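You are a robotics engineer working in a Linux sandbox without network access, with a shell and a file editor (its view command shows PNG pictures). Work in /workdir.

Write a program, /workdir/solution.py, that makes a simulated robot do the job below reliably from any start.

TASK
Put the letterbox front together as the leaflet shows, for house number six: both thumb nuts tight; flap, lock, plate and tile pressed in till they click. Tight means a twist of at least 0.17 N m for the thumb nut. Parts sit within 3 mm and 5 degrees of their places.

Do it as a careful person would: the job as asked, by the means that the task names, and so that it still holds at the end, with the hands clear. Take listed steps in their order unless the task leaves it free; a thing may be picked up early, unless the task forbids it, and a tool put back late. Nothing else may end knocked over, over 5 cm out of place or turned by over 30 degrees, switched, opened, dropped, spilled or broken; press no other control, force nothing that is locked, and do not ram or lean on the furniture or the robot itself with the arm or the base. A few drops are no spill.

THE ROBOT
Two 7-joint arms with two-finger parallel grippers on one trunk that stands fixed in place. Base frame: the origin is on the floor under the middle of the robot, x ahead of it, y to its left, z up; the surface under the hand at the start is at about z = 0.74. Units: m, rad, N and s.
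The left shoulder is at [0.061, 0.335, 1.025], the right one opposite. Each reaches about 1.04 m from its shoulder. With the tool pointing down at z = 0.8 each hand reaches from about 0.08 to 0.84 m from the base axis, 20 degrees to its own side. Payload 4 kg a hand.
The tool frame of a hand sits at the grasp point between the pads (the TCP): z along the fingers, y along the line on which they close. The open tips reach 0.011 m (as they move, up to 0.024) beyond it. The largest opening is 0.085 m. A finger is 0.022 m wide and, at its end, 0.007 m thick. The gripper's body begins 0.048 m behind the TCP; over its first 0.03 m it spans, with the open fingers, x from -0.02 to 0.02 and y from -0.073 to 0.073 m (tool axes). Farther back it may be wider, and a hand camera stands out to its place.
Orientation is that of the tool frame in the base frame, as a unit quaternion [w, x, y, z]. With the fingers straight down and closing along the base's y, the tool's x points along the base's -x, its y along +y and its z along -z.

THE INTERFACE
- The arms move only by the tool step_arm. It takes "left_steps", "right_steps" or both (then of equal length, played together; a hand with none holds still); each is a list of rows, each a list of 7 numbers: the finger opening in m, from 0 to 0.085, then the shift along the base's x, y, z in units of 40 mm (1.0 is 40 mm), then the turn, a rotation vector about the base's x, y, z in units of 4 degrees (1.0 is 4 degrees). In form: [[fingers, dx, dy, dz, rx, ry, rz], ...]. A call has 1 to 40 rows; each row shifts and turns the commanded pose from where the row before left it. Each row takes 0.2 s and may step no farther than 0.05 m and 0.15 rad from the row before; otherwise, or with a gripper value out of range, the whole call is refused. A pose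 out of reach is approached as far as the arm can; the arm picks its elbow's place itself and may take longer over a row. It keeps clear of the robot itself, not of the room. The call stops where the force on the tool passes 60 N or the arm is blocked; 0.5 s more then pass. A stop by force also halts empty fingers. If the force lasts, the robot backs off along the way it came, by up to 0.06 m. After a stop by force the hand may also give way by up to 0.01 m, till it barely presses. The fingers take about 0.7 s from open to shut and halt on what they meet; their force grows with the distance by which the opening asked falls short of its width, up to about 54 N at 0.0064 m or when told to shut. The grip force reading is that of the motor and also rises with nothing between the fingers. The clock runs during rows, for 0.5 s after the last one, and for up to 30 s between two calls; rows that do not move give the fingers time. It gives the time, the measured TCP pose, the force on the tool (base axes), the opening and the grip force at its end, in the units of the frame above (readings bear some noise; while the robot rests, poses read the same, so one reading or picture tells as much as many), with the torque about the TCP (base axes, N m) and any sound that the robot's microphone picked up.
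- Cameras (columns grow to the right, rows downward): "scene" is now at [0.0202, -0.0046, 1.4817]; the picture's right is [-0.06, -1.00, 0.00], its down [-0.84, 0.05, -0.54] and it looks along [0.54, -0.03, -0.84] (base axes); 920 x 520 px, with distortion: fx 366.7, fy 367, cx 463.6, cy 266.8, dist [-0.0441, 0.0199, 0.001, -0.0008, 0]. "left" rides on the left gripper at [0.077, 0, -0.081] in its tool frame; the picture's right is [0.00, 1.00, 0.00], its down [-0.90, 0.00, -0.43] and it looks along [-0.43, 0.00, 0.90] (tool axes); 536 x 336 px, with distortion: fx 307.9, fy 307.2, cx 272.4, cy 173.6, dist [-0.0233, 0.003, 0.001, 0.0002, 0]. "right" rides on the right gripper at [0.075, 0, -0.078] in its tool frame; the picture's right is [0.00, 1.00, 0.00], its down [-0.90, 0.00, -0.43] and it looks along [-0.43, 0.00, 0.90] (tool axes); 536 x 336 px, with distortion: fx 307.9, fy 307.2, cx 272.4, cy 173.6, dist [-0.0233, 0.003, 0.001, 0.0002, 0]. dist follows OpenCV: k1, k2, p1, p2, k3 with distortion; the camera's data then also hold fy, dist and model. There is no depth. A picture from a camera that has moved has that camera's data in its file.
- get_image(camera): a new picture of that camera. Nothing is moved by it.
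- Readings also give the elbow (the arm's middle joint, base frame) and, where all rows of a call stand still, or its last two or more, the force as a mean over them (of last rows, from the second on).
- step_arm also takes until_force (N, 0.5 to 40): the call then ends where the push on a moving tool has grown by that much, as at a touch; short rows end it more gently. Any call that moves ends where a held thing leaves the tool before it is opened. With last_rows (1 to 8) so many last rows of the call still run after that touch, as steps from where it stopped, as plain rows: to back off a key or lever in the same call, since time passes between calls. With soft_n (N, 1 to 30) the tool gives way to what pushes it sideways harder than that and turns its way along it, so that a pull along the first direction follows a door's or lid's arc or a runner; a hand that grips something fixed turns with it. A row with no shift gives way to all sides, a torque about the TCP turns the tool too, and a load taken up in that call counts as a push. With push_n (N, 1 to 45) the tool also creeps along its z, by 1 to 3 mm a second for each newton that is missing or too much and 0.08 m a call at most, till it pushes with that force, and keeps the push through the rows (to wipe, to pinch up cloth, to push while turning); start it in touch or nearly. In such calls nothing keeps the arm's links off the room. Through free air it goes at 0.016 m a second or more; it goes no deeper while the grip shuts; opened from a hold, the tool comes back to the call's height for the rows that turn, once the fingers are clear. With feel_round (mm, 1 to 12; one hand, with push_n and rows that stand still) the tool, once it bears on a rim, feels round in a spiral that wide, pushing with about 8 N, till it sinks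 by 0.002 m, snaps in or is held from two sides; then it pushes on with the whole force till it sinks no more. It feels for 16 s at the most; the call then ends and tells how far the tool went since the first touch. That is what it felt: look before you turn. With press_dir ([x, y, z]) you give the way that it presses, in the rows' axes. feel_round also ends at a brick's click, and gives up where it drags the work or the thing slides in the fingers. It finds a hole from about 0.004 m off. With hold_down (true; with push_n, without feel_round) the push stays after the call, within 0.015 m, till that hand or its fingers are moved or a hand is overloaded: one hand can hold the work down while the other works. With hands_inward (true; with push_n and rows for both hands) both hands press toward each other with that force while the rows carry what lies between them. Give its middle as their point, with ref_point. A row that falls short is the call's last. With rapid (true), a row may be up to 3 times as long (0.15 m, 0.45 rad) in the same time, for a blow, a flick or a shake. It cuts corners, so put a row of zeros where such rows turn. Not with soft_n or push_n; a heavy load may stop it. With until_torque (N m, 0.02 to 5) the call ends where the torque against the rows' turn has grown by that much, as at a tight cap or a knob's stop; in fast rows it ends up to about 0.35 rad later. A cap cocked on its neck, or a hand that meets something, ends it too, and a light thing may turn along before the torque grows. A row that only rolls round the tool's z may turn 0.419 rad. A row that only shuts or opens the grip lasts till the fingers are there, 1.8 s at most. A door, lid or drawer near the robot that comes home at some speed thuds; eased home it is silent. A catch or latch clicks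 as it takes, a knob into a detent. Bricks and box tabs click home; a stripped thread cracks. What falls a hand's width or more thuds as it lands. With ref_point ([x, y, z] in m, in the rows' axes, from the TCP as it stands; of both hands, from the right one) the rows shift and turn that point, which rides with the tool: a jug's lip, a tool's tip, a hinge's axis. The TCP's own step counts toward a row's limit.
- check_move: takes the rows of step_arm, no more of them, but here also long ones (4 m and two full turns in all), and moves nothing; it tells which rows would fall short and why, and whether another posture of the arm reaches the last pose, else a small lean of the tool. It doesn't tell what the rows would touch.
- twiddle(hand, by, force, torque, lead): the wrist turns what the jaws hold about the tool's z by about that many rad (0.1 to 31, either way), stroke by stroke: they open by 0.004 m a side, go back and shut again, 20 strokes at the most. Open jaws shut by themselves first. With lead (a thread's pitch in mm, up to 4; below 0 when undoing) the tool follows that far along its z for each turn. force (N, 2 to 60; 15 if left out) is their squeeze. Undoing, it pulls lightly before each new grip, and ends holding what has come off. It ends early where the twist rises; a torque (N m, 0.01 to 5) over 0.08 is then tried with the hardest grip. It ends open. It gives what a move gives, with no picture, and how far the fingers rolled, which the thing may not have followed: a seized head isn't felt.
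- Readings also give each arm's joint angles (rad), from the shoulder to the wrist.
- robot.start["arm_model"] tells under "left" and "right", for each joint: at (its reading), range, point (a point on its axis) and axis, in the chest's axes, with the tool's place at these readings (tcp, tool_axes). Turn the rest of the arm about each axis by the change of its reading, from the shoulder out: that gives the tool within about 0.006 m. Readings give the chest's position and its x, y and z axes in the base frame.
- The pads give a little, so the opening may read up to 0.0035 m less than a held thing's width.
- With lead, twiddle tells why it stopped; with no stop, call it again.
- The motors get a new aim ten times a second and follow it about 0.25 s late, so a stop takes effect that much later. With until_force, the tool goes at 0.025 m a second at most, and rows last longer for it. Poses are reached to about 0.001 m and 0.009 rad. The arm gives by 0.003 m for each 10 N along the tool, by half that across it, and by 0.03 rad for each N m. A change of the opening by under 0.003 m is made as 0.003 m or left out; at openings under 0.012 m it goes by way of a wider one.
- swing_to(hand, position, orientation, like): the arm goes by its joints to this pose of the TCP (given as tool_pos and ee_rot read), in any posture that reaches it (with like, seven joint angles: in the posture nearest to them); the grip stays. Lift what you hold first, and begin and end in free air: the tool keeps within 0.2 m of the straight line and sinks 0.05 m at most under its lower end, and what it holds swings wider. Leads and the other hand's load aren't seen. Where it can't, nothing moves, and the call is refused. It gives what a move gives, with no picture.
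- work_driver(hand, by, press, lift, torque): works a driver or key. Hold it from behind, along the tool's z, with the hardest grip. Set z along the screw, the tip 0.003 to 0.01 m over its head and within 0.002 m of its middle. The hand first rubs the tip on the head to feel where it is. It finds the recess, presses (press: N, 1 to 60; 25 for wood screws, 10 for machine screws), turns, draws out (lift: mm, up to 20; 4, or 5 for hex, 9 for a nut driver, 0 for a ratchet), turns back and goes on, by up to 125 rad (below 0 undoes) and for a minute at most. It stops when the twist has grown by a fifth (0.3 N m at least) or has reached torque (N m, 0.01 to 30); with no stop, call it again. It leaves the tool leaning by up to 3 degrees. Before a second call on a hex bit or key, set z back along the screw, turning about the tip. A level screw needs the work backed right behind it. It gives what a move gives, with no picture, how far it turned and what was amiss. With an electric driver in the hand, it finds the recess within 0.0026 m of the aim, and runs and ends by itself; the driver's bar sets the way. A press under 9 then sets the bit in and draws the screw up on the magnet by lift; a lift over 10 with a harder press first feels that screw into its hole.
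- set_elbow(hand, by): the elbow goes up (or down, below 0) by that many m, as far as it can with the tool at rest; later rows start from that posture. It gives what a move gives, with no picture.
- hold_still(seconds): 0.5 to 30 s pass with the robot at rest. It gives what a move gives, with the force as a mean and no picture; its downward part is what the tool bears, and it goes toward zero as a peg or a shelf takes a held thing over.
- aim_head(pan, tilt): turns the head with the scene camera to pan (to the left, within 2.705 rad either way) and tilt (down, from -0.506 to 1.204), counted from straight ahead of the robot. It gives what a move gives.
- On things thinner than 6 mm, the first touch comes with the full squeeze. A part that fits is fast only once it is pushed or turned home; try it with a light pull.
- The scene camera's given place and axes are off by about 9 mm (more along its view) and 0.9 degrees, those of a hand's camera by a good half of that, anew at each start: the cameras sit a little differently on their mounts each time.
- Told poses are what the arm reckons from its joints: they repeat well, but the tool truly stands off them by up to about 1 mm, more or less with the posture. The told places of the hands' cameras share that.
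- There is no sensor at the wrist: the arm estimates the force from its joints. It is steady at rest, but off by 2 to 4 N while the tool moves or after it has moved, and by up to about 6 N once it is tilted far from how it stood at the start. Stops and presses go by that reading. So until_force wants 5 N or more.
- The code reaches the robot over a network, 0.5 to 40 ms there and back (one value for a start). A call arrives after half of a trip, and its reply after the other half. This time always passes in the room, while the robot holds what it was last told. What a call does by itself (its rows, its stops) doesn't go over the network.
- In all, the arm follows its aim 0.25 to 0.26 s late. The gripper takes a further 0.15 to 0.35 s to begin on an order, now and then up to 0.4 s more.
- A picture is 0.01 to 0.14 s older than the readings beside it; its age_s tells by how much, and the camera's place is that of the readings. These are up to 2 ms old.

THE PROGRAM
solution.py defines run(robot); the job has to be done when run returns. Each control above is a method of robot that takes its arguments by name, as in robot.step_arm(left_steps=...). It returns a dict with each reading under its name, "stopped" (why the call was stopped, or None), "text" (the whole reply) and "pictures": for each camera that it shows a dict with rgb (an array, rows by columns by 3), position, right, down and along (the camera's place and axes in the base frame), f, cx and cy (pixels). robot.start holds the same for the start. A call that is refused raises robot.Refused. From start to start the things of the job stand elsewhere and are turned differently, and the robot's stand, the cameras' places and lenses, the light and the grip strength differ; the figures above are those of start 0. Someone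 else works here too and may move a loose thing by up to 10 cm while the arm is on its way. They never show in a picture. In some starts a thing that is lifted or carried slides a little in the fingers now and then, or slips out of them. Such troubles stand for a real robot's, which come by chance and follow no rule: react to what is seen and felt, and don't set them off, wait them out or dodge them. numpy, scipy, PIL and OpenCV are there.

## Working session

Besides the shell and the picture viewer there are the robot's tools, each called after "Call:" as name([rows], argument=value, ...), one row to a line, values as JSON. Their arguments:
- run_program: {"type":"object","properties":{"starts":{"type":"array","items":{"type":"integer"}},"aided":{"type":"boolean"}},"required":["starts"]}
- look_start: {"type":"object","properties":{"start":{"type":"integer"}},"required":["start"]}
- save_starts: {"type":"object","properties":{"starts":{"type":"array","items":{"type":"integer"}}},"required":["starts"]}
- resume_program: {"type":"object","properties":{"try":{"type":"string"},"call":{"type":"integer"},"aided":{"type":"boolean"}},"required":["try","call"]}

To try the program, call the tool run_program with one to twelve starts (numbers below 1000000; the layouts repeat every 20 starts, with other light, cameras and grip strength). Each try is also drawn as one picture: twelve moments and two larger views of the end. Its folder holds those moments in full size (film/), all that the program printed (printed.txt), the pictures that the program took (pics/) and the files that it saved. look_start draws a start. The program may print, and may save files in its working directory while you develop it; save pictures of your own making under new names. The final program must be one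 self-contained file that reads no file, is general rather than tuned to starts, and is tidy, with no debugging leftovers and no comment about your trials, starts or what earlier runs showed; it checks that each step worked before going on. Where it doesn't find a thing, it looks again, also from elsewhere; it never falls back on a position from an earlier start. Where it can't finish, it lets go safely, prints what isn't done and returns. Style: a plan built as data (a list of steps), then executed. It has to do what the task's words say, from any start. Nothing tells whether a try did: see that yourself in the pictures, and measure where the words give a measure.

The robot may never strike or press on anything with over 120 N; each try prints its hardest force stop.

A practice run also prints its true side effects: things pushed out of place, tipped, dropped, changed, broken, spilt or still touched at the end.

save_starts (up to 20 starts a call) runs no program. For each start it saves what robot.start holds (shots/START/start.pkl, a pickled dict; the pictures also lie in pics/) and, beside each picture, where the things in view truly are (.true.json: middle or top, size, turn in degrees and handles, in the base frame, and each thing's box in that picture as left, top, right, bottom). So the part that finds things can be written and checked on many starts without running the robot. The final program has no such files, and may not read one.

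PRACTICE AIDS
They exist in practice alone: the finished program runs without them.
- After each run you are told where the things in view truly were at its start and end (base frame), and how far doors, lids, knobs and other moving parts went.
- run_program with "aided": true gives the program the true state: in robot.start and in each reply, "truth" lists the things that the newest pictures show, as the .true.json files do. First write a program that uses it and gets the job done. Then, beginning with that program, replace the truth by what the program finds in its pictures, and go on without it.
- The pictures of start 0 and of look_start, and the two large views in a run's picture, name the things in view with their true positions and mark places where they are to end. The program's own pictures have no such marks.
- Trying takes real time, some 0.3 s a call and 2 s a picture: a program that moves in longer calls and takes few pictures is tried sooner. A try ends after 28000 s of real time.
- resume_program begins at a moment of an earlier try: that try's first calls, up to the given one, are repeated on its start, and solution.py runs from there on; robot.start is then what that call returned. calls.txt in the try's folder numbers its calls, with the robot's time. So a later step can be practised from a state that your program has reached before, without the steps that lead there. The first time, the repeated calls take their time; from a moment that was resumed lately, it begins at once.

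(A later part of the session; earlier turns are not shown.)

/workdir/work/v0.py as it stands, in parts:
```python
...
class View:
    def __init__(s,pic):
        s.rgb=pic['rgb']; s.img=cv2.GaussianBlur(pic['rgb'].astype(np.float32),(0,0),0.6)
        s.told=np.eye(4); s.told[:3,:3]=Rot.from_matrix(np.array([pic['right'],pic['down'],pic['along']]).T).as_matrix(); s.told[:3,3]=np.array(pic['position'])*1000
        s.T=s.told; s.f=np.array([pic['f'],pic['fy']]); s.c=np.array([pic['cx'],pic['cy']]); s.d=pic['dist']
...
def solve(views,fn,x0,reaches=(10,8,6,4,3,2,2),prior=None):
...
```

View /workdir/work/a.png

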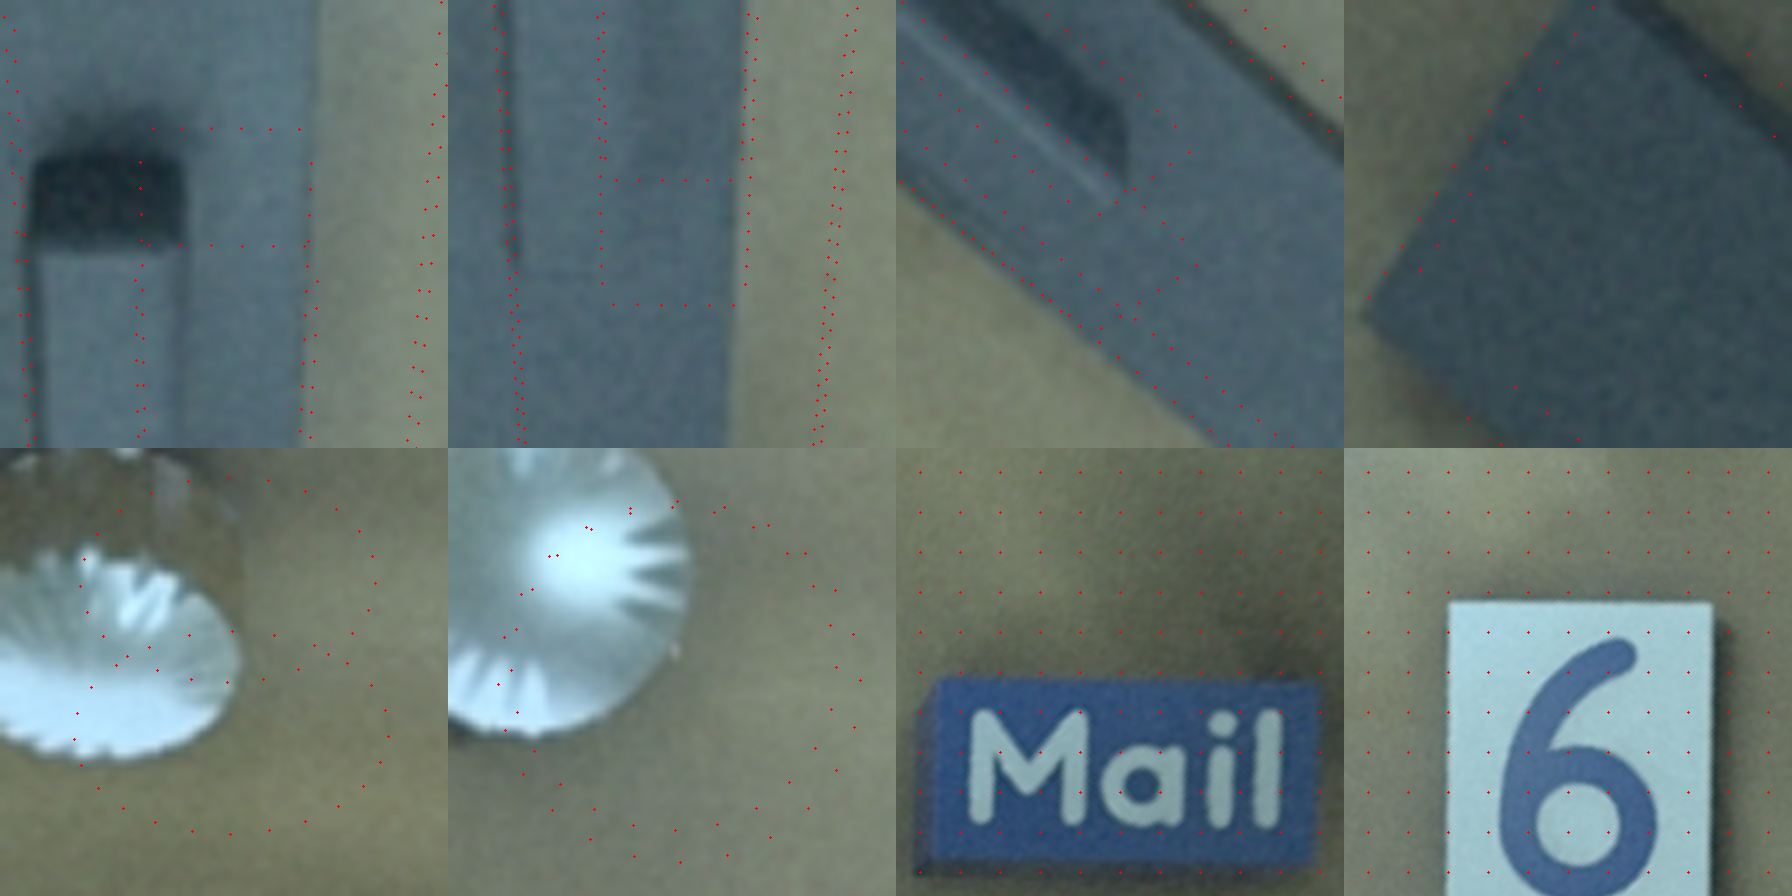

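View /workdir/work/b.png

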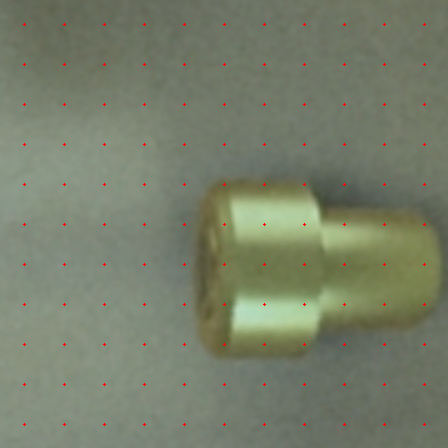

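```bash
mkdir -p /workdir/src; cd /workdir/src; cat > a_geom.py <<'E'
import itertools
from dataclasses import dataclass, field

import cv2
import numpy as np
from numpy.linalg import inv, norm
from scipy.spatial.transform import Rotation

TABLE = 740.0
HANDS = ("left", "right")


# ---------------------------------------------------------------- poses

def pose(shift=(0, 0, 0), turn=(0, 0, 0)):
    """A 4 x 4 pose from a shift and a rotation vector."""
    out = np.eye(4)
    out[:3, :3] = cv2.Rodrigues(np.radians(np.asarray(turn, float)))[0]
    out[:3, 3] = shift
    return out


def flat(x=0.0, y=0.0, z=0.0, yaw=0.0):
    return pose((x, y, z), (0, 0, yaw))


def raised(at, height):
    return flat(z=height) @ at


def apply(at, points):
    return np.asarray(points, float) @ at[:3, :3].T + at[:3, 3]


def turn_of(at):
    return np.degrees(Rotation.from_matrix(at[:3, :3]).as_rotvec())


def yaw_of(at):
    """The heading of a pose, read from its y axis so that a lean about y leaves it alone."""
    return np.degrees(np.arctan2(-at[0, 1], at[1, 1]))


def tilt_of(at):
    return np.degrees(np.arccos(np.clip(at[2, 2], -1, 1)))


def wrap(angle, period=360.0):
    return (angle + period / 2) % period - period / 2


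def unit(vectors):
    return vectors / np.maximum(norm(vectors, axis=-1, keepdims=True), 1e-9)


def span(half, step):
    return np.arange(-int(half / step), int(half / step) + 1) * float(step)


DOWN = pose(turn=(0, 180, 0))
E
cat > b_shapes.py <<'E'


# ---------------------------------------------------------------- the shapes of the parts

def line(start, end, step=4.0):
    """Points along an edge, each with the edge's direction."""
    start, end = np.array(start, float), np.array(end, float)
    length = norm(end - start)
    along = np.linspace(1.5, length - 1.5, max(2, int(length / step)))
    way = (end - start) / length
    return np.hstack([start + along[:, None] * way, np.tile(way, (len(along), 1))])


def rect(x, y, length, width, z, step=4.0):
    corners = [(x + i * length / 2, y + j * width / 2, z) for i, j in ((-1, -1), (1, -1), (1, 1), (-1, 1))]
    return [line(corners[i - 1], corners[i], step) for i in range(4)]


def ring(x, y, across, z, count=24):
    angle = np.arange(count) * 2 * np.pi / count
    cos, sin, nil = np.cos(angle), np.sin(angle), np.zeros(count)
    return [np.c_[x + across / 2 * cos, y + across / 2 * sin, z + nil, -sin, cos, nil]]


def box(x, y, length, width, low, high):
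    return [(x - length / 2, y - width / 2, low), (x + length / 2, y + width / 2, high)]


def block_edges(length, width, height, step):
    uprights = [line((i * length / 2, j * width / 2, 0), (i * length / 2, j * width / 2, height), step)
                for i in (-1, 1) for j in (-1, 1)]
    return rect(0, 0, length, width, height, step) + rect(0, 0, length, width, 0, step) + uprights


@dataclass
class Shape:
    """A thing in its own frame: x along it, y up the leaflet's picture, z = 0 at its underside."""
    edges: list
    boxes: list = field(default_factory=list)
    posts: list = field(default_factory=list)   # upright cylinders: x, y, diameter, low, high
    faint: list = field(default_factory=list)   # edges that only disturb their neighbours


STUDS = [(-86, -12, 5, 8, 26), (86, -12, 5, 8, 26)]
SHAPES = {
    "frame": Shape(
        edges=rect(0, 0, 250, 182, 34) + rect(0, -22, 215.6, 103.6, 34) + rect(0, 58, 215.6, 31.6, 34),
        faint=rect(0, 0, 250, 182, 0) + rect(0, -22, 215.6, 103.6, 26) + rect(0, 58, 215.6, 31.6, 26)
        + rect(0, -22, 200, 88, 26) + rect(0, 58, 200, 16, 26),
        boxes=[box(0, -82.4, 250, 17.2, 0, 34), box(0, 36, 250, 12.4, 0, 34), box(0, 82.4, 250, 17.2, 0, 34),
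               box(-116.4, 0, 17.2, 182, 0, 34), box(116.4, 0, 17.2, 182, 0, 34)]),
    "flap": Shape(
        edges=rect(0, 0, 214, 30, 6, 3) + rect(0, 0, 69, 11, 20.5, 2),
        faint=rect(0, 0, 214, 30, 0) + rect(0, 0, 70, 12, 6),
        boxes=[box(0, 0, 214, 30, 0, 6), box(0, 0, 69, 11, 6, 20.5)]),
    "hatch": Shape(
        edges=rect(0, 0, 214, 102, 8, 3) + ring(3, -20, 17, 8),
        faint=rect(0, 0, 214, 102, 0) + rect(0, 42, 208, 12, 23),
        boxes=[box(0, 0, 214, 102, 0, 8), box(0, 42, 208, 12, 8, 23)],
        posts=STUDS),
    "panel": Shape(
        edges=rect(0, 0, 201.4, 55.4, 8) + ring(3, -8, 18.7, 8) + ring(-86, 0, 7.2, 8, 12) + ring(86, 0, 7.2, 8, 12)
        + rect(-41, 8, 50.8, 24.8, 8, 3) + rect(46, 0, 34.8, 44.8, 8, 3),
        faint=rect(0, 0, 202, 56, 0),
        boxes=[box(0, 0, 201.4, 55.4, 0, 8)]),
    "nut": Shape(edges=ring(0, 0, 24.4, 17, 48), posts=[(0, 0, 24.4, 0, 17)]),
    "lock": Shape(edges=ring(0, 0, 22, 29, 32) + ring(0, 0, 23, 15, 32) + ring(0, 0, 15, 0),
                  posts=[(0, 0, 23, 15, 28), (0, 0, 16, 1, 15)]),
    "plate": Shape(edges=block_edges(50, 24, 15, 2), boxes=[box(0, 0, 50, 24, 0, 15)]),
    "tile": Shape(edges=block_edges(34, 44, 15, 2), boxes=[box(0, 0, 34, 44, 0, 15)]),
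}


def tip_reach(width):
    """How far the finger tips stand beyond the TCP at an opening."""
    return np.sqrt(57.15 ** 2 - (width / 2 - 4.9) ** 2) - 32.5


def finger_shape(width):
    tip, inner = tip_reach(width), width / 2
    boxes = []
    for side in (-1, 1):
        boxes += [box(0, side * (inner + 3.7), 24, 9, tip - 40, tip + 1),
                  box(0, side * (inner + 9), 20, 16, tip - 45, tip - 5),
                  box(0, side * (inner + 18), 40, 44, -70, tip - 34)]
    return Shape(edges=[], boxes=boxes)
E
cat > c_vision.py <<'E'


# ---------------------------------------------------------------- pictures and fitting shapes to them

class View:
    """A picture with its camera. `fix` takes the camera's told pose to its true one."""

    def __init__(self, picture, fix=np.eye(4)):
        self.rgb = np.asarray(picture["rgb"], np.float32)
        self.tone = cv2.GaussianBlur(self.rgb * (110 / self.rgb.mean()), (0, 0), 0.6)
        self.told = np.eye(4)
        axes = np.array([picture["right"], picture["down"], picture["along"]]).T
        self.told[:3, :3] = Rotation.from_matrix(axes).as_matrix()
        self.told[:3, 3] = np.array(picture["position"]) * 1000
        self.camera = self.told @ fix
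        self.focus = np.array([picture["f"], picture.get("fy", picture["f"])])
        self.middle = np.array([picture["cx"], picture["cy"]])
        self.lens = np.array(picture.get("dist", np.zeros(5)), float)
        self.tool = None
        self.fingers = []

    def pixels(self, local):
        """Where points, given in the camera's frame, show."""
        k1, k2, p1, p2, k3 = self.lens
        depth = np.maximum(local[..., 2], 1.0)
        x, y = np.clip(local[..., 0] / depth, -2, 2), np.clip(local[..., 1] / depth, -2, 2)
        square = x * x + y * y
        gain = 1 + square * (k1 + square * (k2 + square * k3))
        return np.stack([x * gain + 2 * p1 * x * y + p2 * (square + 2 * x * x),
                         y * gain + 2 * p2 * x * y + p1 * (square + 2 * y * y)], -1) * self.focus + self.middle

    def project(self, points):
        return self.pixels(apply(inv(self.camera), points))

    def inside(self, pixels, margin=4):
        rows, columns = self.rgb.shape[:2]
        return ((pixels >= margin) & (pixels < np.array([columns, rows]) - margin)).all(-1)

    def plane(self, image, at, half_x, half_y, step):
        """`image` as it lies in the x-y plane of a pose; rows run along y."""
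        x, y = np.meshgrid(span(half_x, step), span(half_y, step))
        return sample(image, self.project(apply(at, np.stack([x, y, 0 * x], -1))))


def sample(image, pixels, mode=cv2.INTER_LINEAR):
    pixels = pixels.astype(np.float32)
    return cv2.remap(image, pixels[..., 0], pixels[..., 1], mode)


def hidden(eye, points, shape, shrink):
    """Which points a shape hides from an eye, all in the shape's frame."""
    way = points - eye
    way = np.where(np.abs(way) < 1e-9, 1e-9, way)
    out = np.zeros(len(points), bool)
    for low, high in shape.boxes:
        one, two = (np.array(low) + shrink - eye) / way, (np.array(high) - shrink - eye) / way
        out |= np.maximum(np.minimum(one, two).max(1), 0) < np.minimum(np.maximum(one, two).min(1), 1)
    for x, y, across, low, high in shape.posts:
        one, two = (low + shrink - eye[2]) / way[:, 2], (high - shrink - eye[2]) / way[:, 2]
        first, last = np.maximum(np.minimum(one, two), 0), np.minimum(np.maximum(one, two), 1)
        to_axis = np.array([x, y]) - eye[:2]
        nearest = np.clip(way[:, :2] @ to_axis / (way[:, :2] ** 2).sum(1), first, last)
        out |= (first < last) & (norm(way[:, :2] * nearest[:, None] - to_axis, axis=1) < across / 2 - shrink)
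    return out


def in_picture(view, local, points):
    """The pixels of edge points and the edges' directions there; `local` is the shape's pose in the camera."""
    pixels = view.pixels(apply(local, points[:, :3]))
    return pixels, unit(view.pixels(apply(local, points[:, :3] + 0.2 * points[:, 3:])) - pixels)


def outline(view, shape, at, others=()):
    """The edge points of a shape that a view shows clearly: not hidden, and not close beside another edge."""
    eye = apply(inv(at), view.camera[:3, 3])
    edges = list(shape.edges)
    for x, y, across, low, high in shape.posts:
        to_eye = eye[:2] - (x, y)
        angle = np.arctan2(to_eye[1], to_eye[0])
        side = np.arccos(min(1.0, across / 2 / max(norm(to_eye), 1e-6)))
        for turned in (angle - side, angle + side):
            foot = (x + across / 2 * np.cos(turned), y + across / 2 * np.sin(turned))
            edges.append(line((*foot, low), (*foot, high), 1.5))
    label = np.concatenate([np.full(len(edge), i) for i, edge in enumerate(edges + shape.faint)])
    points = np.vstack(edges + shape.faint)
    pixels, way = in_picture(view, inv(view.camera) @ at, points)
    seen = view.inside(pixels) & ~hidden(eye, points[:, :3], shape, 0.15)
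    for other, other_at in list(others) + view.fingers:
        into = inv(other_at) @ at
        seen &= ~hidden(apply(into, eye), apply(into, points[:, :3]), other, -1.0 if other.edges else 0.0)
    points, pixels, way, label = points[seen], pixels[seen], way[seen], label[seen]
    gap = pixels[None] - pixels[:, None]
    across = np.abs(gap[..., 0] * way[:, None, 1] - gap[..., 1] * way[:, None, 0])
    beside = ((across > 0.6) & (across < 3.0) & (norm(gap, axis=2) < 7) & (np.abs(way @ way.T) > 0.97)
              & (label[None] != label[:, None]))
    return points[(label < len(edges)) & ~beside.any(1)]


def find_edges(view, local, points, reach):
    """For each edge point the picture's edge within `reach` pixels: its place, its normal, whether there is one."""
    pixels, way = in_picture(view, local, points)
    normal = np.c_[-way[:, 1], way[:, 0]]
    steps = span(reach + 1.5, 0.5)
    across = pixels[:, None] + steps[None, :, None] * normal[:, None]
    profile = sum(sample(view.tone, across + k * way[:, None], cv2.INTER_CUBIC) for k in (-2, -1, 0, 1, 2)) / 5
    slope = norm(profile[:, 2:] - profile[:, :-2], axis=2)
    before, here, after = slope[:, :-2], slope[:, 1:-1], slope[:, 2:]
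    merit = here * ((here > before) & (here >= after)) * np.exp(-0.5 * (steps[2:-2] / reach) ** 2)
    best = np.arange(len(points)), merit.argmax(1)
    bend = np.minimum(before[best] - 2 * here[best] + after[best], -1e-6)
    offset = steps[2:-2][best[1]] + np.clip(0.25 * (before[best] - after[best]) / bend, -0.5, 0.5)
    return pixels + offset[:, None] * normal, normal, merit[best] > 4


def adjust(sights, poses, spread, reaches, start=None):
    """Fits unknowns, each 0 +- its spread, so that edge points fall on the pictures' edges.

    `sights` lists (view, points); `poses(unknowns)` gives each sight's pose in its camera.
    Returns the unknowns and, for each sight, the share of its points that fit.
    """
    spread = np.asarray(spread, float)
    values = np.zeros(len(spread)) if start is None else np.array(start, float)

    def misses(trial):
        return np.concatenate([((view.pixels(apply(local, points[:, :3])) - place) * normal).sum(1)
                               for (view, points), local, (place, normal, _) in zip(sights, poses(trial), found)])

    for reach in reaches:
        found = [find_edges(view, local, points, reach) for (view, points), local in zip(sights, poses(values))]
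        usable = np.concatenate([edge[2] for edge in found])
        miss = misses(values)
        slopes = np.stack([(misses(values + 0.01 * axis) - miss) / 0.01 for axis in np.eye(len(spread))], 1)
        step = np.zeros(len(spread))
        for _ in range(5):
            weight = usable / (1 + ((miss + slopes @ step) / (reach / 4)) ** 2) ** 2
            step = -np.linalg.solve(slopes.T * weight @ slopes + np.diag(spread ** -2.0),
                                    slopes.T @ (weight * miss) + values / spread ** 2)
        values = values + step
    fits = usable & (np.abs(misses(values)) < 0.9)
    return values, [share.mean() for share in np.split(fits, np.cumsum([len(p) for _, p in sights])[:-1])]


def search(view, points, at, grid, count):
    """The `count` likeliest, well separated poses among `at` shifted by grid[:3] and turned by grid[3]."""
    slope_x, slope_y = (cv2.Sobel(cv2.GaussianBlur(view.tone, (0, 0), 0.8), cv2.CV_32F, *order) / 8
                        for order in ((1, 0), (0, 1)))
    tensor = np.dstack([(slope_x ** 2).sum(2), 2 * (slope_x * slope_y).sum(2), (slope_y ** 2).sum(2)])
    points = points[::max(1, len(points) // 150)]
    shifts = np.array(list(itertools.product(*grid[:3])), float)
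    to_camera = inv(view.camera)
    trials, merits = [], []
    for yaw in grid[3]:
        turned = at.copy()
        turned[:3, :3] = flat(yaw=yaw)[:3, :3] @ at[:3, :3]
        way = in_picture(view, to_camera @ turned, points)[1]
        pixels = view.pixels(apply(to_camera @ turned, points[:, :3]) + (shifts @ to_camera[:3, :3].T)[:, None])
        weights = np.c_[way[:, 1] ** 2, -way[:, 0] * way[:, 1], way[:, 0] ** 2]
        strength = np.sqrt(np.maximum((sample(tensor, pixels) * weights).sum(2), 0))
        merits.append((strength / (strength + 6)).mean(1))
        trials += [(shift, turned) for shift in shifts]
    best = []
    for index in np.argsort(-np.concatenate(merits))[:400]:
        trial = pose(trials[index][0]) @ trials[index][1]
        if all(norm(apply(trial, points[:, :3]) - apply(other, points[:, :3]), axis=1).mean() > 3 for other in best):
            best.append(trial)
            if len(best) == count:
                break
    return best


def refine(view, shape, at, spread, others=(), reaches=(4, 3, 2, 2)):
    """A shape's pose near `at` and the share of its edges that fit; `spread` is per shift and turn, in its own axes."""
    points = outline(view, shape, at, others)
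    if len(points) < 10:
        return at, 0.0
    local = inv(view.camera) @ at
    values, (share,) = adjust([(view, points)], lambda v: [local @ pose(v[:3], v[3:])], spread, reaches)
    return at @ pose(values[:3], values[3:]), share


def locate(view, shape, at, spread, radius, turn=0.0, heights=(0,), others=()):
    """As refine, but for a shape that may lie `radius` and `turn` away from `at`."""
    points = outline(view, shape, at, others)
    if len(points) < 10:
        return at, 0.0
    step = max(1.0, 2.2 * norm(at[:3, 3] - view.camera[:3, 3]) / view.focus[0])
    lever = norm(points[:, :2], axis=1).mean()
    grid = [span(radius, step), span(radius, step), heights, span(turn, min(5.0, np.degrees(1.5 * step / lever)))]
    return max((refine(view, shape, trial, spread, others) for trial in search(view, points, at, grid, 4)),
               key=lambda result: result[1])


FREE = (4, 4, 4, 1, 1, 2)
LYING = (3, 3, 0.3, 0.05, 0.05, 3)


def calibrate(views, shape, seen_at):
    """The mounting error of a hand camera, from views of one shape that lies on the table."""
    sights = [(view, outline(view, shape, at)) for view, at in zip(views, seen_at)]
    locals_ = [inv(view.camera) @ at for view, at in zip(views, seen_at)]
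    rough = flat(*np.mean([at[:2, 3] for at in seen_at], 0), TABLE, yaw_of(seen_at[0]))
    spread = np.array([4, 4, 4, 0.7, 0.7, 0.7, 20, 20, 0.3, 5])

    def poses(values):
        return [inv(view.told @ pose(values[:3], values[3:6])) @ rough @ flat(*values[6:]) for view in views]

    def misses(values):
        return np.concatenate([(apply(one, points[::8, :3]) - apply(two, points[::8, :3])).ravel()
                               for one, two, (_, points) in zip(poses(values), locals_, sights)])

    values = np.zeros(10)
    for _ in range(3):
        miss = misses(values)
        slopes = np.stack([(misses(values + 0.01 * axis) - miss) / 0.01 for axis in np.eye(10)], 1)
        values -= np.linalg.solve(slopes.T @ slopes / 25 + np.diag(spread ** -2.0),
                                  slopes.T @ miss / 25 + values / spread ** 2)
    error = np.sqrt(3 * np.mean(misses(values) ** 2))
    return pose(values[:3], values[3:6]), rough @ flat(*values[6:]), error
E
cat > ../work/dev.py <<'E'
import sys,pickle,glob,os
for f in sorted(glob.glob('/workdir/src/[a-x]_*.py')): exec(compile(open(f).read(),f,'exec'))
np.set_printoptions(suppress=True,precision=2,linewidth=200)
def show(at): return np.r_[at[:3,3],turn_of(inv(flat(yaw=yaw_of(at)))@at)[:2],yaw_of(at)].round(2)
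def load(run,n,fix=np.eye(4),hand=None):
    d=pickle.load(open(glob.glob(f'/workdir/runs/{run}*/{n}.pkl')[0],'rb')); v=View(d['pic'],fix); v.last=d['last']; v.truth=d.get('truth')
    hand=hand or d.get('hand')
    if hand in HANDS:
        q=v.last[hand+'_ee_rot']; T=np.eye(4); T[:3,:3]=Rotation.from_quat(q[1:]+q[:1]).as_matrix(); T[:3,3]=np.array(v.last[hand+'_tool_pos'])*1000
        v.tool=T; v.fingers=[(finger_shape(v.last[hand+'_width']*1000),T)]
    return v
def draw(v,items,z=2,crop=None,others=()):
    im=cv2.resize((255*(np.clip(v.tone[:,:,::-1]*0+v.rgb[:,:,::-1],0,255)/255.)**.7).astype(np.uint8),None,fx=z,fy=z,interpolation=cv2.INTER_CUBIC)
    for k,(s,at) in enumerate(items):
        s=SHAPES[s] if isinstance(s,str) else s
        P=outline(v,s,at,others)
        for p in v.project(apply(at,P[:,:3])): cv2.circle(im,tuple(int(k) for k in np.round((p+.5)*z-.5)),1,[(0,0,255),(0,255,0),(255,0,0),(0,255,255)][k%4],-1)
    if crop is not None:
        c,r=crop; u=np.round(v.project(np.array(c,float))*z).astype(int); R=int(r*z)
        im=np.pad(im,((R,R),(R,R),(0,0)))[max(u[1],0):max(u[1],0)+2*R,max(u[0],0):max(u[0],0)+2*R]
    return im
def sheet(ims,cols,name='a'):
    h=max(i.shape[0] for i in ims); w=max(i.shape[1] for i in ims)
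    ims=[np.pad(i,((0,h-i.shape[0]),(0,w-i.shape[1]),(0,0))) for i in ims]
    while len(ims)%cols: ims.append(0*ims[0])
    cv2.imwrite(f'/workdir/work/{name}.png',np.vstack([np.hstack(ims[i:i+cols]) for i in range(0,len(ims),cols)]))
E
cd ../work; cat > t1.py <<'E'
from dev import *
import time
F=SHAPES['frame']
for pre,n,h in(('frame',10,'left'),('rframe',4,'right')):
    vs=[load('004',f'{pre}_{k}',hand=h) for k in range(n)]; ats=[]
    for v in vs:
        t=time.time(); at,s=locate(v,F,flat(544,-30,740,-90),FREE,22,5,(-5,0,5)); at,s=refine(v,F,at,FREE); ats.append(at); print(show(at),round(s,2),round(time.time()-t,2))
    fix,at,e=calibrate(vs,F,ats); print(fix[:3,3],turn_of(fix),show(at),e)
    np.save(f'fix0_{h}.npy',fix)
    if n==10:
        for ks in((0,4,6),(0,3,6),(2,4,6,8),(0,1,4,5)):
            f2,at,e=calibrate([vs[k] for k in ks],F,[ats[k] for k in ks]); print(ks,f2[:3,3],turn_of(f2),show(at),e)
ims=[]
for k in range(6):
    v=load('004',f'flap_{k}',fix,'right'); at,s=locate(v,SHAPES['flap'],flat(345,-45,740,-82),LYING,8,3); print(show(at),s)
    if k in(2,4): ims+=[draw(v,[('flap',at)],7,(apply(at,p),32)) for p in((35,0,10),(-100 if k==4 else -35,0,10))]
for r,n,s,at in(('003','nut_obl','nut',flat(421,-267,740)),('003','nut_top','nut',flat(421,-267,740)),('004','plate_0','plate',flat(722,-261,740,-40)),('003','tile_obl','tile',flat(504,-238,740,-43))):
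    v=load(r,n,fix,'right'); at,q=locate(v,SHAPES[s],at,LYING,8,0 if s=='nut' else 5); print(n,show(at),q); ims.append(draw(v,[(s,at)],4,(apply(at,(0,0,10)),56)))
sheet(ims,4)
E
python3 t1.py
```

```text
[537.52 -20.48 736.52   0.4   -0.1  -93.07] 1.0 0.39
[537.4  -20.51 735.61   0.65  -0.16 -93.02] 1.0 0.33
[536.71 -16.55 736.69   0.54   0.29 -93.07] 1.0 0.35
[535.97 -17.57 735.54   0.32   0.23 -93.03] 1.0 0.36
[532.99 -15.72 736.36   0.07   0.45 -93.06] 1.0 0.34
[533.6  -16.11 735.32  -0.     0.31 -92.98] 0.98 0.38
[530.36 -18.59 736.19  -0.24   0.21 -93.1 ] 1.0 0.35
[531.49 -18.57 735.25  -0.11  -0.01 -93.01] 1.0 0.31
[531.34 -22.17 736.47  -0.29  -0.17 -93.03] 1.0 0.36
[532.1  -21.28 735.47   0.03  -0.36 -93.03] 0.99 0.38
[ 0.29 -0.08 -4.64] [0.36 0.11 0.18] [533.99 -19.42 739.93   0.     0.   -93.18] 0.39906313240574665
(0, 4, 6) [ 0.07 -0.16 -4.7 ] [0.29 0.17 0.07] [533.88 -19.5  739.98   0.     0.   -93.07] 0.22151934293543418
(0, 3, 6) [ 0.16 -0.17 -4.65] [0.3  0.13 0.06] [533.89 -19.47 739.97   0.     0.   -93.08] 0.26251610267194675
(2, 4, 6, 8) [-0.21 -0.13 -4.66] [0.32 0.2  0.11] [533.97 -19.42 739.98   0.     0.   -93.07] 0.25639499886552036
(0, 1, 4, 5) [ 0.23 -0.06 -4.65] [0.38 0.16 0.06] [533.92 -19.37 739.93   0.     0.   -93.05] 0.4584698657074581
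[540.17 -20.76 742.69   0.2   -0.28 -93.59] 0.46 0.3
[543.43 -21.55 724.13   0.48  -0.27 -93.64] 0.95 0.33
[543.77 -19.05 724.38   0.45  -0.17 -93.64] 0.95 0.31
[543.49 -21.02 725.37   0.16   0.51 -93.38] 0.8 0.32
[ 5.73  5.79 -8.56] [-0.07 -0.69 -0.7 ] [541.88 -18.06 739.94   0.     0.   -93.23] 7.748378992681981
[343.81 -49.54 740.01   0.    -0.   -82.38] 0.45098039215686275
[343.31 -48.88 740.    -0.     0.   -82.19] 0.514018691588785
[348.78 -39.03 739.86   0.    -0.01 -82.61] 0.9123711340206185
[349.01 -42.13 739.97   0.     0.   -82.14] 0.898936170212766
[351.88 -45.61 739.95  -0.    -0.   -81.74] 0.6971428571428572
[351.52 -45.21 740.02  -0.    -0.   -81.7 ] 0.7100591715976331
nut_obl [ 425.43 -270.71  739.97   -0.      0.     -0.  ] 0.5522388059701493
nut_top [ 425.35 -273.44  740.     -0.      0.     -0.59] 0.6428571428571429
plate_0 [ 728.87 -265.9   739.97   -0.      0.    -40.15] 0.5227272727272727
tile_obl [ 509.39 -240.75  739.95    0.      0.    -42.64] 0.6521739130434783
```

View /workdir/work/a.png

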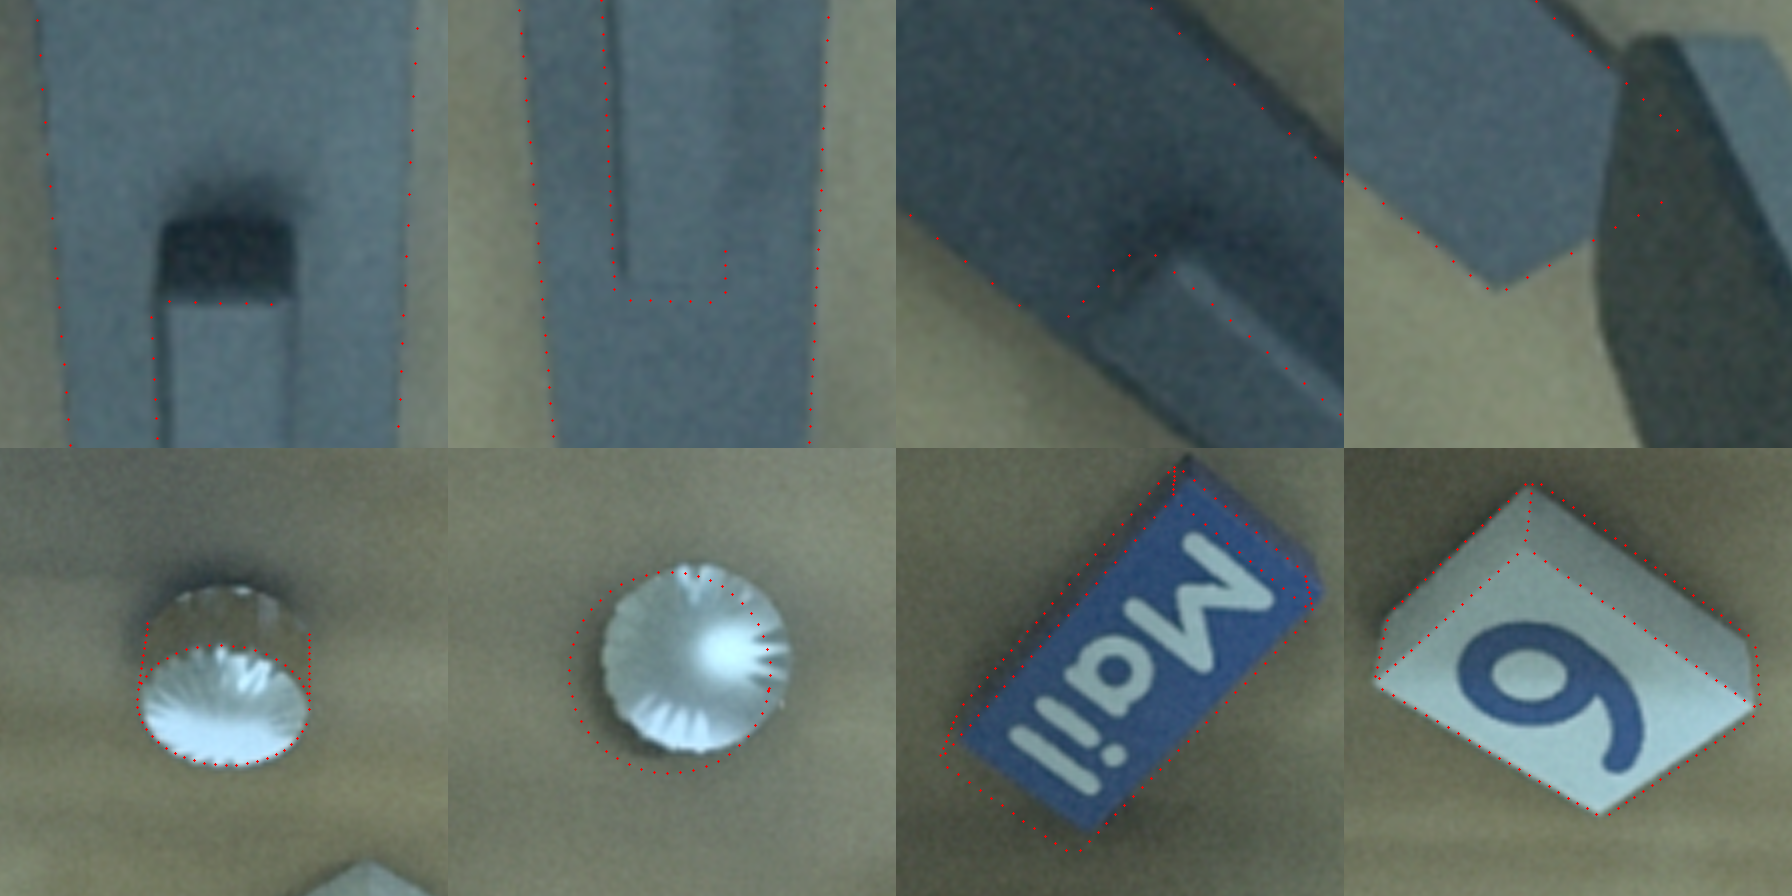

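```bash
cd /workdir/work; sed -i 's/(-5,0,5)/span(24,6)/' t1.py; sed -i 's/spread = np.array(\[4, 4, 4, 0.7, 0.7, 0.7, 20, 20, 0.3, 5\])/spread = np.array([5, 5, 12, 0.7, 0.7, 0.7, 20, 20, 0.3, 5])/' ../src/c_vision.py; python3 t1.py | tail -15
cat > t2.py <<'E'
from dev import *
F=SHAPES['frame']
for pre,n,h in(('frame',10,'left'),('rframe',4,'right')):
    fix=np.load(f'fix0_{h}.npy')
    for k in (0.98,0.99,0.995,1,1.005,1.01,1.02):
        vs=[load('004',f'{pre}_{k}',fix,hand=h) for k in range(n)]; ats=[]
        for v in vs:
            v.focus=v.focus*k
            at,s=locate(v,F,flat(534,-20,740,-93),FREE,6,1,span(8,4)); at,s=refine(v,F,at,FREE); ats.append(at)
        f2,at,e=calibrate(vs,F,ats); print(k,f2[:3,3],turn_of(f2),show(at),round(e,3))
E
python3 t2.py
```

```text
[537.53 -27.87 724.43  -0.02  -0.26 -93.65] 0.95 0.48
[543.45 -21.54 724.11   0.52  -0.28 -93.64] 0.96 0.57
[543.78 -19.04 724.36   0.49  -0.17 -93.64] 0.97 0.53
[544.03 -19.34 724.39   0.51  -0.14 -93.66] 0.96 0.49
[  5.73   3.94 -15.28] [-0.09  0.47  0.01] [535.02 -19.55 739.99   0.     0.   -93.45] 0.3145776889163566
[344.37 -43.55 740.05  -0.     0.   -81.99] 0.9438202247191011
[344.11 -43.73 740.04  -0.     0.   -82.05] 0.9438202247191011
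[344.98 -40.91 740.12  -0.     0.   -82.29] 0.7878787878787878
[345.19 -41.76 740.14  -0.    -0.   -82.28] 0.828125
[346.34 -41.41 740.08   0.     0.   -82.19] 0.6358024691358025
[346.65 -44.91 740.04   0.     0.   -82.23] 0.7077922077922078
nut_obl [ 422.99 -266.86  739.99    0.     -0.      0.  ] 0.6567164179104478
nut_top [ 419.34 -269.26  740.     -0.      0.      0.13] 0.532258064516129
plate_0 [ 723.62 -260.58  740.05    0.     -0.    -40.44] 0.8787878787878788
tile_obl [ 506.34 -237.61  740.07    0.     -0.    -43.18] 0.9565217391304348
0.98 [0.22 0.52 0.89] [0.5  0.13 0.16] [534.01 -19.4  740.01   0.     0.   -93.16] 0.578
0.99 [ 0.26  0.23 -1.9 ] [0.43 0.12 0.17] [534.   -19.41 739.98   0.     0.   -93.17] 0.435
0.995 [ 0.29  0.07 -3.29] [0.39 0.11 0.17] [533.99 -19.42 739.96   0.     0.   -93.17] 0.399
1 [ 0.31 -0.08 -4.68] [0.36 0.11 0.18] [533.99 -19.42 739.95   0.     0.   -93.18] 0.4
1.005 [ 0.33 -0.23 -6.07] [0.32 0.1  0.19] [533.99 -19.42 739.94   0.     0.   -93.19] 0.435
1.01 [ 0.35 -0.37 -7.45] [0.29 0.1  0.2 ] [533.98 -19.43 739.92   0.     0.   -93.2 ] 0.497
1.02 [  0.38  -0.67 -10.22] [0.22 0.09 0.22] [533.98 -19.44 739.89   0.     0.   -93.22] 0.67
0.98 [ 5.81  4.59 -9.9 ] [0.08 0.49 0.02] [534.85 -19.4  739.99   0.     0.   -93.47] 0.423
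0.99 [  5.75   4.27 -12.59] [-0.    0.48  0.02] [534.94 -19.48 739.99   0.     0.   -93.46] 0.356
0.995 [  5.74   4.1  -13.93] [-0.05  0.48  0.01] [534.98 -19.51 739.99   0.     0.   -93.45] 0.324
1 [  5.71   3.93 -15.28] [-0.09  0.47  0.01] [535.02 -19.55 739.99   0.     0.   -93.45] 0.296
1.005 [  5.69   3.77 -16.61] [-0.13  0.46  0.  ] [535.07 -19.58 739.99   0.     0.   -93.44] 0.27
1.01 [  5.66   3.61 -17.95] [-0.17  0.46 -0.  ] [535.11 -19.62 739.98   0.     0.   -93.44] 0.248
1.02 [  5.6    3.29 -20.63] [-0.25  0.45 -0.01] [535.19 -19.7  739.98   0.     0.   -93.42] 0.225
```

View /workdir/work/a.png

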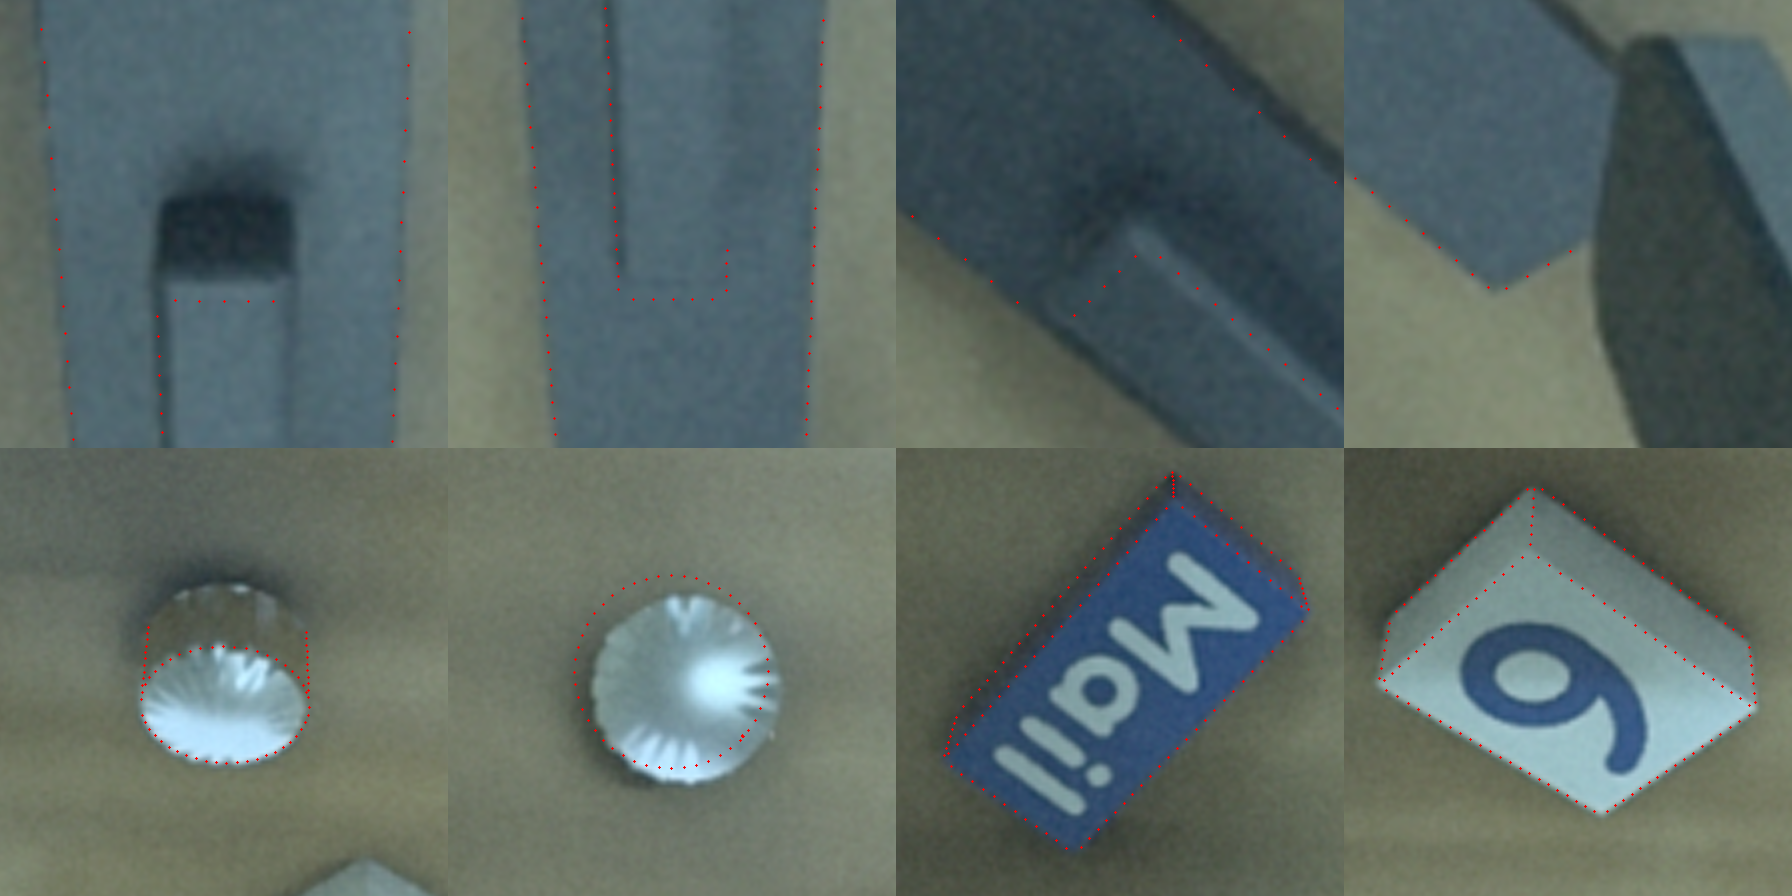

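```bash
cd /workdir/src; cat > e_arm.py <<'E'


# ---------------------------------------------------------------- the arms

class Failed(Exception):
    """A step did not work."""


class Link:
    """The robot, its newest readings and what it has heard."""

    def __init__(self, robot):
        self.robot = robot
        self.readings = dict(robot.start)
        self.heard = ""

    def call(self, control, **arguments):
        try:
            reply = getattr(self.robot, control)(**arguments)
        except self.robot.Refused as refusal:
            raise Failed(f"{control} was refused: {refusal}") from None
        self.readings.update(reply)
        return reply

    def picture(self, camera):
        return self.call("get_image", camera=camera)["pictures"][camera]


class Arm:
    REACH = 735.0   # from the shoulder to the wrist
    HAND = 309.0    # from the wrist to the TCP

    def __init__(self, link, name):
        self.link, self.name = link, name
        self.side = 1 if name == "left" else -1
        self.shoulder = np.array([61.0, 335.0 * self.side, 1025.0])
        self.opening = min(self.width, 85.0)
        self.mount = inv(self.tool) @ View(link.robot.start["pictures"][name]).told
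        self.fix = None

    def reading(self, what):
        return np.array(self.link.readings[f"{self.name}_{what}"], float)

    @property
    def tool(self):
        out = pose(self.reading("tool_pos") * 1000)
        out[:3, :3] = Rotation.from_quat(np.roll(self.reading("ee_rot"), -1)).as_matrix()
        return out

    @property
    def width(self):
        return float(self.reading("width")) * 1000

    def look(self):
        view = View(self.link.picture(self.name), np.eye(4) if self.fix is None else self.fix)
        view.tool = view.told @ inv(self.mount)
        view.fingers = [(finger_shape(self.width), view.tool)]
        return view

    def bearing(self, at):
        return np.degrees(np.arctan2(*(at[:2, 3] - self.shoulder[:2])[::-1]))

    def winding(self, at):
        """How far the last joint is turned from its middle with the tool at a pose."""
        return wrap(yaw_of(at) - self.bearing(at) - 180)

    def stretch(self, at):
        return norm(apply(at, (0, 0, -self.HAND)) - self.shoulder)

    def route(self, goals, step=35.0, start=None):
        """Poses, a row apart, through the goals; the wrist turns the way that keeps it off its stops."""
        here = self.tool if start is None else start
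        winding = self.winding(here)
        if start is None:
            joint = -self.side * np.degrees(self.reading("joint angles")[6])
            winding = joint + wrap(winding - joint)
        poses = [here]
        for goal in goals:
            spin = wrap(yaw_of(goal) - yaw_of(here))
            wound = winding + spin - (self.bearing(goal) - self.bearing(here))
            if abs(wound) > (195 if abs(spin) < 45 else 180):
                spin, wound = spin + wrap(wound) - wound, wrap(wound)
            upright = flat(yaw=-yaw_of(here)) @ here
            lean = turn_of(flat(yaw=-yaw_of(goal)) @ goal @ inv(upright))
            shift = goal[:3, 3] - here[:3, 3]
            count = int(np.ceil(max(norm(shift) / step, np.hypot(spin, norm(lean)) / 7.5, 1e-6)))
            for part in np.arange(1, count + 1) / count:
                between = flat(yaw=yaw_of(here) + spin * part) @ pose(turn=lean * part) @ upright
                between[:3, 3] = here[:3, 3] + shift * part
                poses.append(between)
            here, winding = goal, wound
        return poses

    def row(self, shift=(0, 0, 0), turn=(0, 0, 0)):
        return [self.opening / 1000, *(float(v) / 40 for v in shift), *(float(v) / 4 for v in turn)]

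    def rows(self, poses):
        return [self.row(two[:3, 3] - one[:3, 3], turn_of(two @ inv(one))) for one, two in zip(poses, poses[1:])]

    def play(self, rows, **options):
        for first in range(0, len(rows), 40):
            reply = self.link.call("step_arm", **{self.name + "_steps": rows[first:first + 40]}, **options)
            if reply["stopped"]:
                break
        return reply

    def go(self, *goals, step=35.0, **options):
        return self.play(self.rows(self.route(goals, step)) + [self.row()], **options)

    def settle(self, goal, within=0.3, lever=100.0, tries=8):
        """Nudges the tool till no point up to `lever` from it is off by more than `within`."""
        for _ in range(tries):
            shift, turn = goal[:3, 3] - self.tool[:3, 3], turn_of(goal @ inv(self.tool))
            if norm(shift[:2]) < within and abs(np.radians(turn[2])) * lever < within and abs(shift[2]) < 0.7:
                return
            self.play([self.row(0.6 * shift, 0.6 * turn), self.row()])

    def grip(self, opening):
        self.opening = float(np.clip(opening, 0, 85))
        return self.play([self.row()])

    def swing(self, goal):
        """Goes to a pose by the joints, into the posture with the elbow up."""
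        bearing, winding = np.radians(self.bearing(goal)), np.radians(self.winding(goal))
        like = [-self.side * bearing, 0.3, 0.0, 1.5, 0.0, 1.3, -self.side * winding]
        quaternion = np.roll(Rotation.from_matrix(goal[:3, :3]).as_quat(), 1)
        self.link.call("swing_to", hand=self.name, position=(goal[:3, 3] / 1000).tolist(),
                       orientation=quaternion.tolist(), like=[float(v) for v in like])

    def park(self):
        self.swing(flat(330, 470 * self.side, 1030, -90 * self.side) @ DOWN)
E
cat > ../work/dbg.py <<'E'


# ---- debug layer
import pickle, time
np.set_printoptions(suppress=True,precision=2,linewidth=220)
def show(at): return np.r_[at[:3,3],turn_of(inv(flat(yaw=yaw_of(at)))@at)[:2],yaw_of(at)].round(2)
def showt(at): return show(at@inv(DOWN))
_call=Link.call
KNOWN=('time_s','left_','right_','chest','head pan','left joints allow','right joints allow')
Link.n=0; Link.verbose=True
def _dbg_call(self,control,**a):
    r=_call(self,control,**a); Link.n+=1
    if control=='get_image':
        pickle.dump(dict(pic=r['pictures'][a['camera']],last={k:v for k,v in self.readings.items() if k not in('pictures','truth')},truth=r.get('truth'),hand=a['camera']),open(f'p{Link.n:03d}.pkl','wb'))
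        print(f'  [{Link.n}] picture',a['camera'])
    elif control!='check_move':
        h=a.get('hand') or ('left' if 'left_steps' in a else 'right')
        q=r[h+'_ee_rot']; T=pose(np.array(r[h+'_tool_pos'])*1000); T[:3,:3]=Rotation.from_quat(np.roll(q,-1)).as_matrix()
        extra=[l for l in r['text'].split('\n') if not l.startswith(KNOWN)]
        if Link.verbose or extra: print(f'  [{Link.n}] {r["time_s"]} {control} {h[0]}',{k:v for k,v in a.items() if not k.endswith('_steps') and k not in('hand','position','orientation','like')} or '',showt(T),'F',r[h+'_ft_force'],'w',round(r[h+'_width']*1000,1),extra or '')
    return r
Link.call=_dbg_call
E
cat > ../work/mk.sh <<'E'
#!/bin/bash
cd /workdir; cat src/[a-x]_*.py work/dbg.py "$@" > solution.py; python3 -m py_compile solution.py
E
chmod +x ../work/mk.sh; cd ../work; cat > x_common.py <<'E'
def calib(arm,rough,name='frame'):
    views=[];ats=[]
    for k,w in enumerate((-100,0,100)):
        yaw=arm.bearing(rough)+180+w
        T=flat(*rough[:2,3],TABLE+190,yaw)@pose((-35,0,0))@DOWN
        arm.go(T); v=arm.look()
        at,s=locate(v,SHAPES['frame'],rough,FREE,24,4,span(24,6)); at,s=refine(v,SHAPES['frame'],at,FREE); print(show(at),s)
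        views.append(v); ats.append(at)
    arm.fix,at,e=calibrate(views,SHAPES['frame'],ats); print('fix',arm.fix[:3,3],turn_of(arm.fix),show(at),e); pickle.dump(arm.fix,open(f'fix_{arm.name}.pkl','wb'))
    return at
def gpose(x,y,z,w,flip=0,tilt=0):
    return flat(x,y,z,flip)@pose(turn=(0,tilt,0))@pose((0,0,tip_reach(w)))@DOWN
HELD=(3,0.5,3,0.3,3,1)
def pick(arm,name,rough,G,w,open_w):
    S=SHAPES[name]; arm.opening=open_w
    T=rough@G
    arm.go(raised(T,110)@pose((-10,0,0))); v=arm.look()
    at,s=locate(v,S,rough,LYING,8,0 if name=='nut' else 4); print('found',name,show(at),s)
    T=at@G
    arm.go(raised(T,25)); v=arm.look(); a2,s=refine(v,S,at,LYING); print('again',show(a2),s)
    arm.go(T,step=10); arm.grip(0); v=arm.look(); a2,s=refine(v,S,at,HELD); print('gripped',show(a2),s)
    inh=inv(arm.tool)@at
    arm.go(raised(T,90),step=20)
    return inv(G)
def inhand(arm,name,inh):
    v=arm.look(); a,s=locate(v,SHAPES[name],v.tool@inh,HELD,2); i2=inv(v.tool)@a; print('held',name,show(inv(inh)@i2),s)
    return v,i2
E
cat > x1.py <<'E'
def run(robot):
    L=Link(robot); l,r=Arm(L,'left'),Arm(L,'right')
    l.park(); print(l.reading('joint angles')); r.park(); print(r.reading('joint angles'))
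    L.picture('scene')
    F=calib(l,flat(534,-20,740,-93))
    for w in (0,30,56):
        l.opening=w
        l.go(flat(330,130,800,90)@DOWN); l.go(flat(330,130,770,90)@DOWN); l.go(flat(330,130,750,90)@DOWN,step=2,until_force=5); print('tip',tip_reach(w))
        l.play([l.row()]*3); l.go(flat(330,130,850,90)@DOWN)
    inh=pick(l,'flap',flat(345,-45,740,-82),gpose(0,0,8,12,0),12,26)
    goal=F@flat(0,58,28)
    l.go(raised(goal,90)@inv(inh)); v,inh=inhand(l,'flap',inh)
    F2,s=refine(v,SHAPES['frame'],F,LYING,[(SHAPES['flap'],v.tool@inh)]); print('frame',show(F2),s)
    l.go(raised(goal,20)@inv(inh)); v,inh=inhand(l,'flap',inh)
    F2,s=refine(v,SHAPES['frame'],F2,LYING,[(SHAPES['flap'],v.tool@inh)]); print('frame',show(F2),s)
    goal=F2@flat(0,58,28); T=goal@inv(inh); print('goal',showt(T))
    l.go(raised(T,8)); l.settle(raised(T,8)); l.look()
    for i in range(20):
        rr=l.play([l.row((0,0,-1))]*1+[l.row()]*2)
        if l.reading('ft_force')[2]>40 or rr['stopped']: break
    l.look()
    l.grip(26); l.go(raised(T,120)); l.look()
E
./mk.sh work/x_common.py work/x1.py
```

```text
(no output)
```

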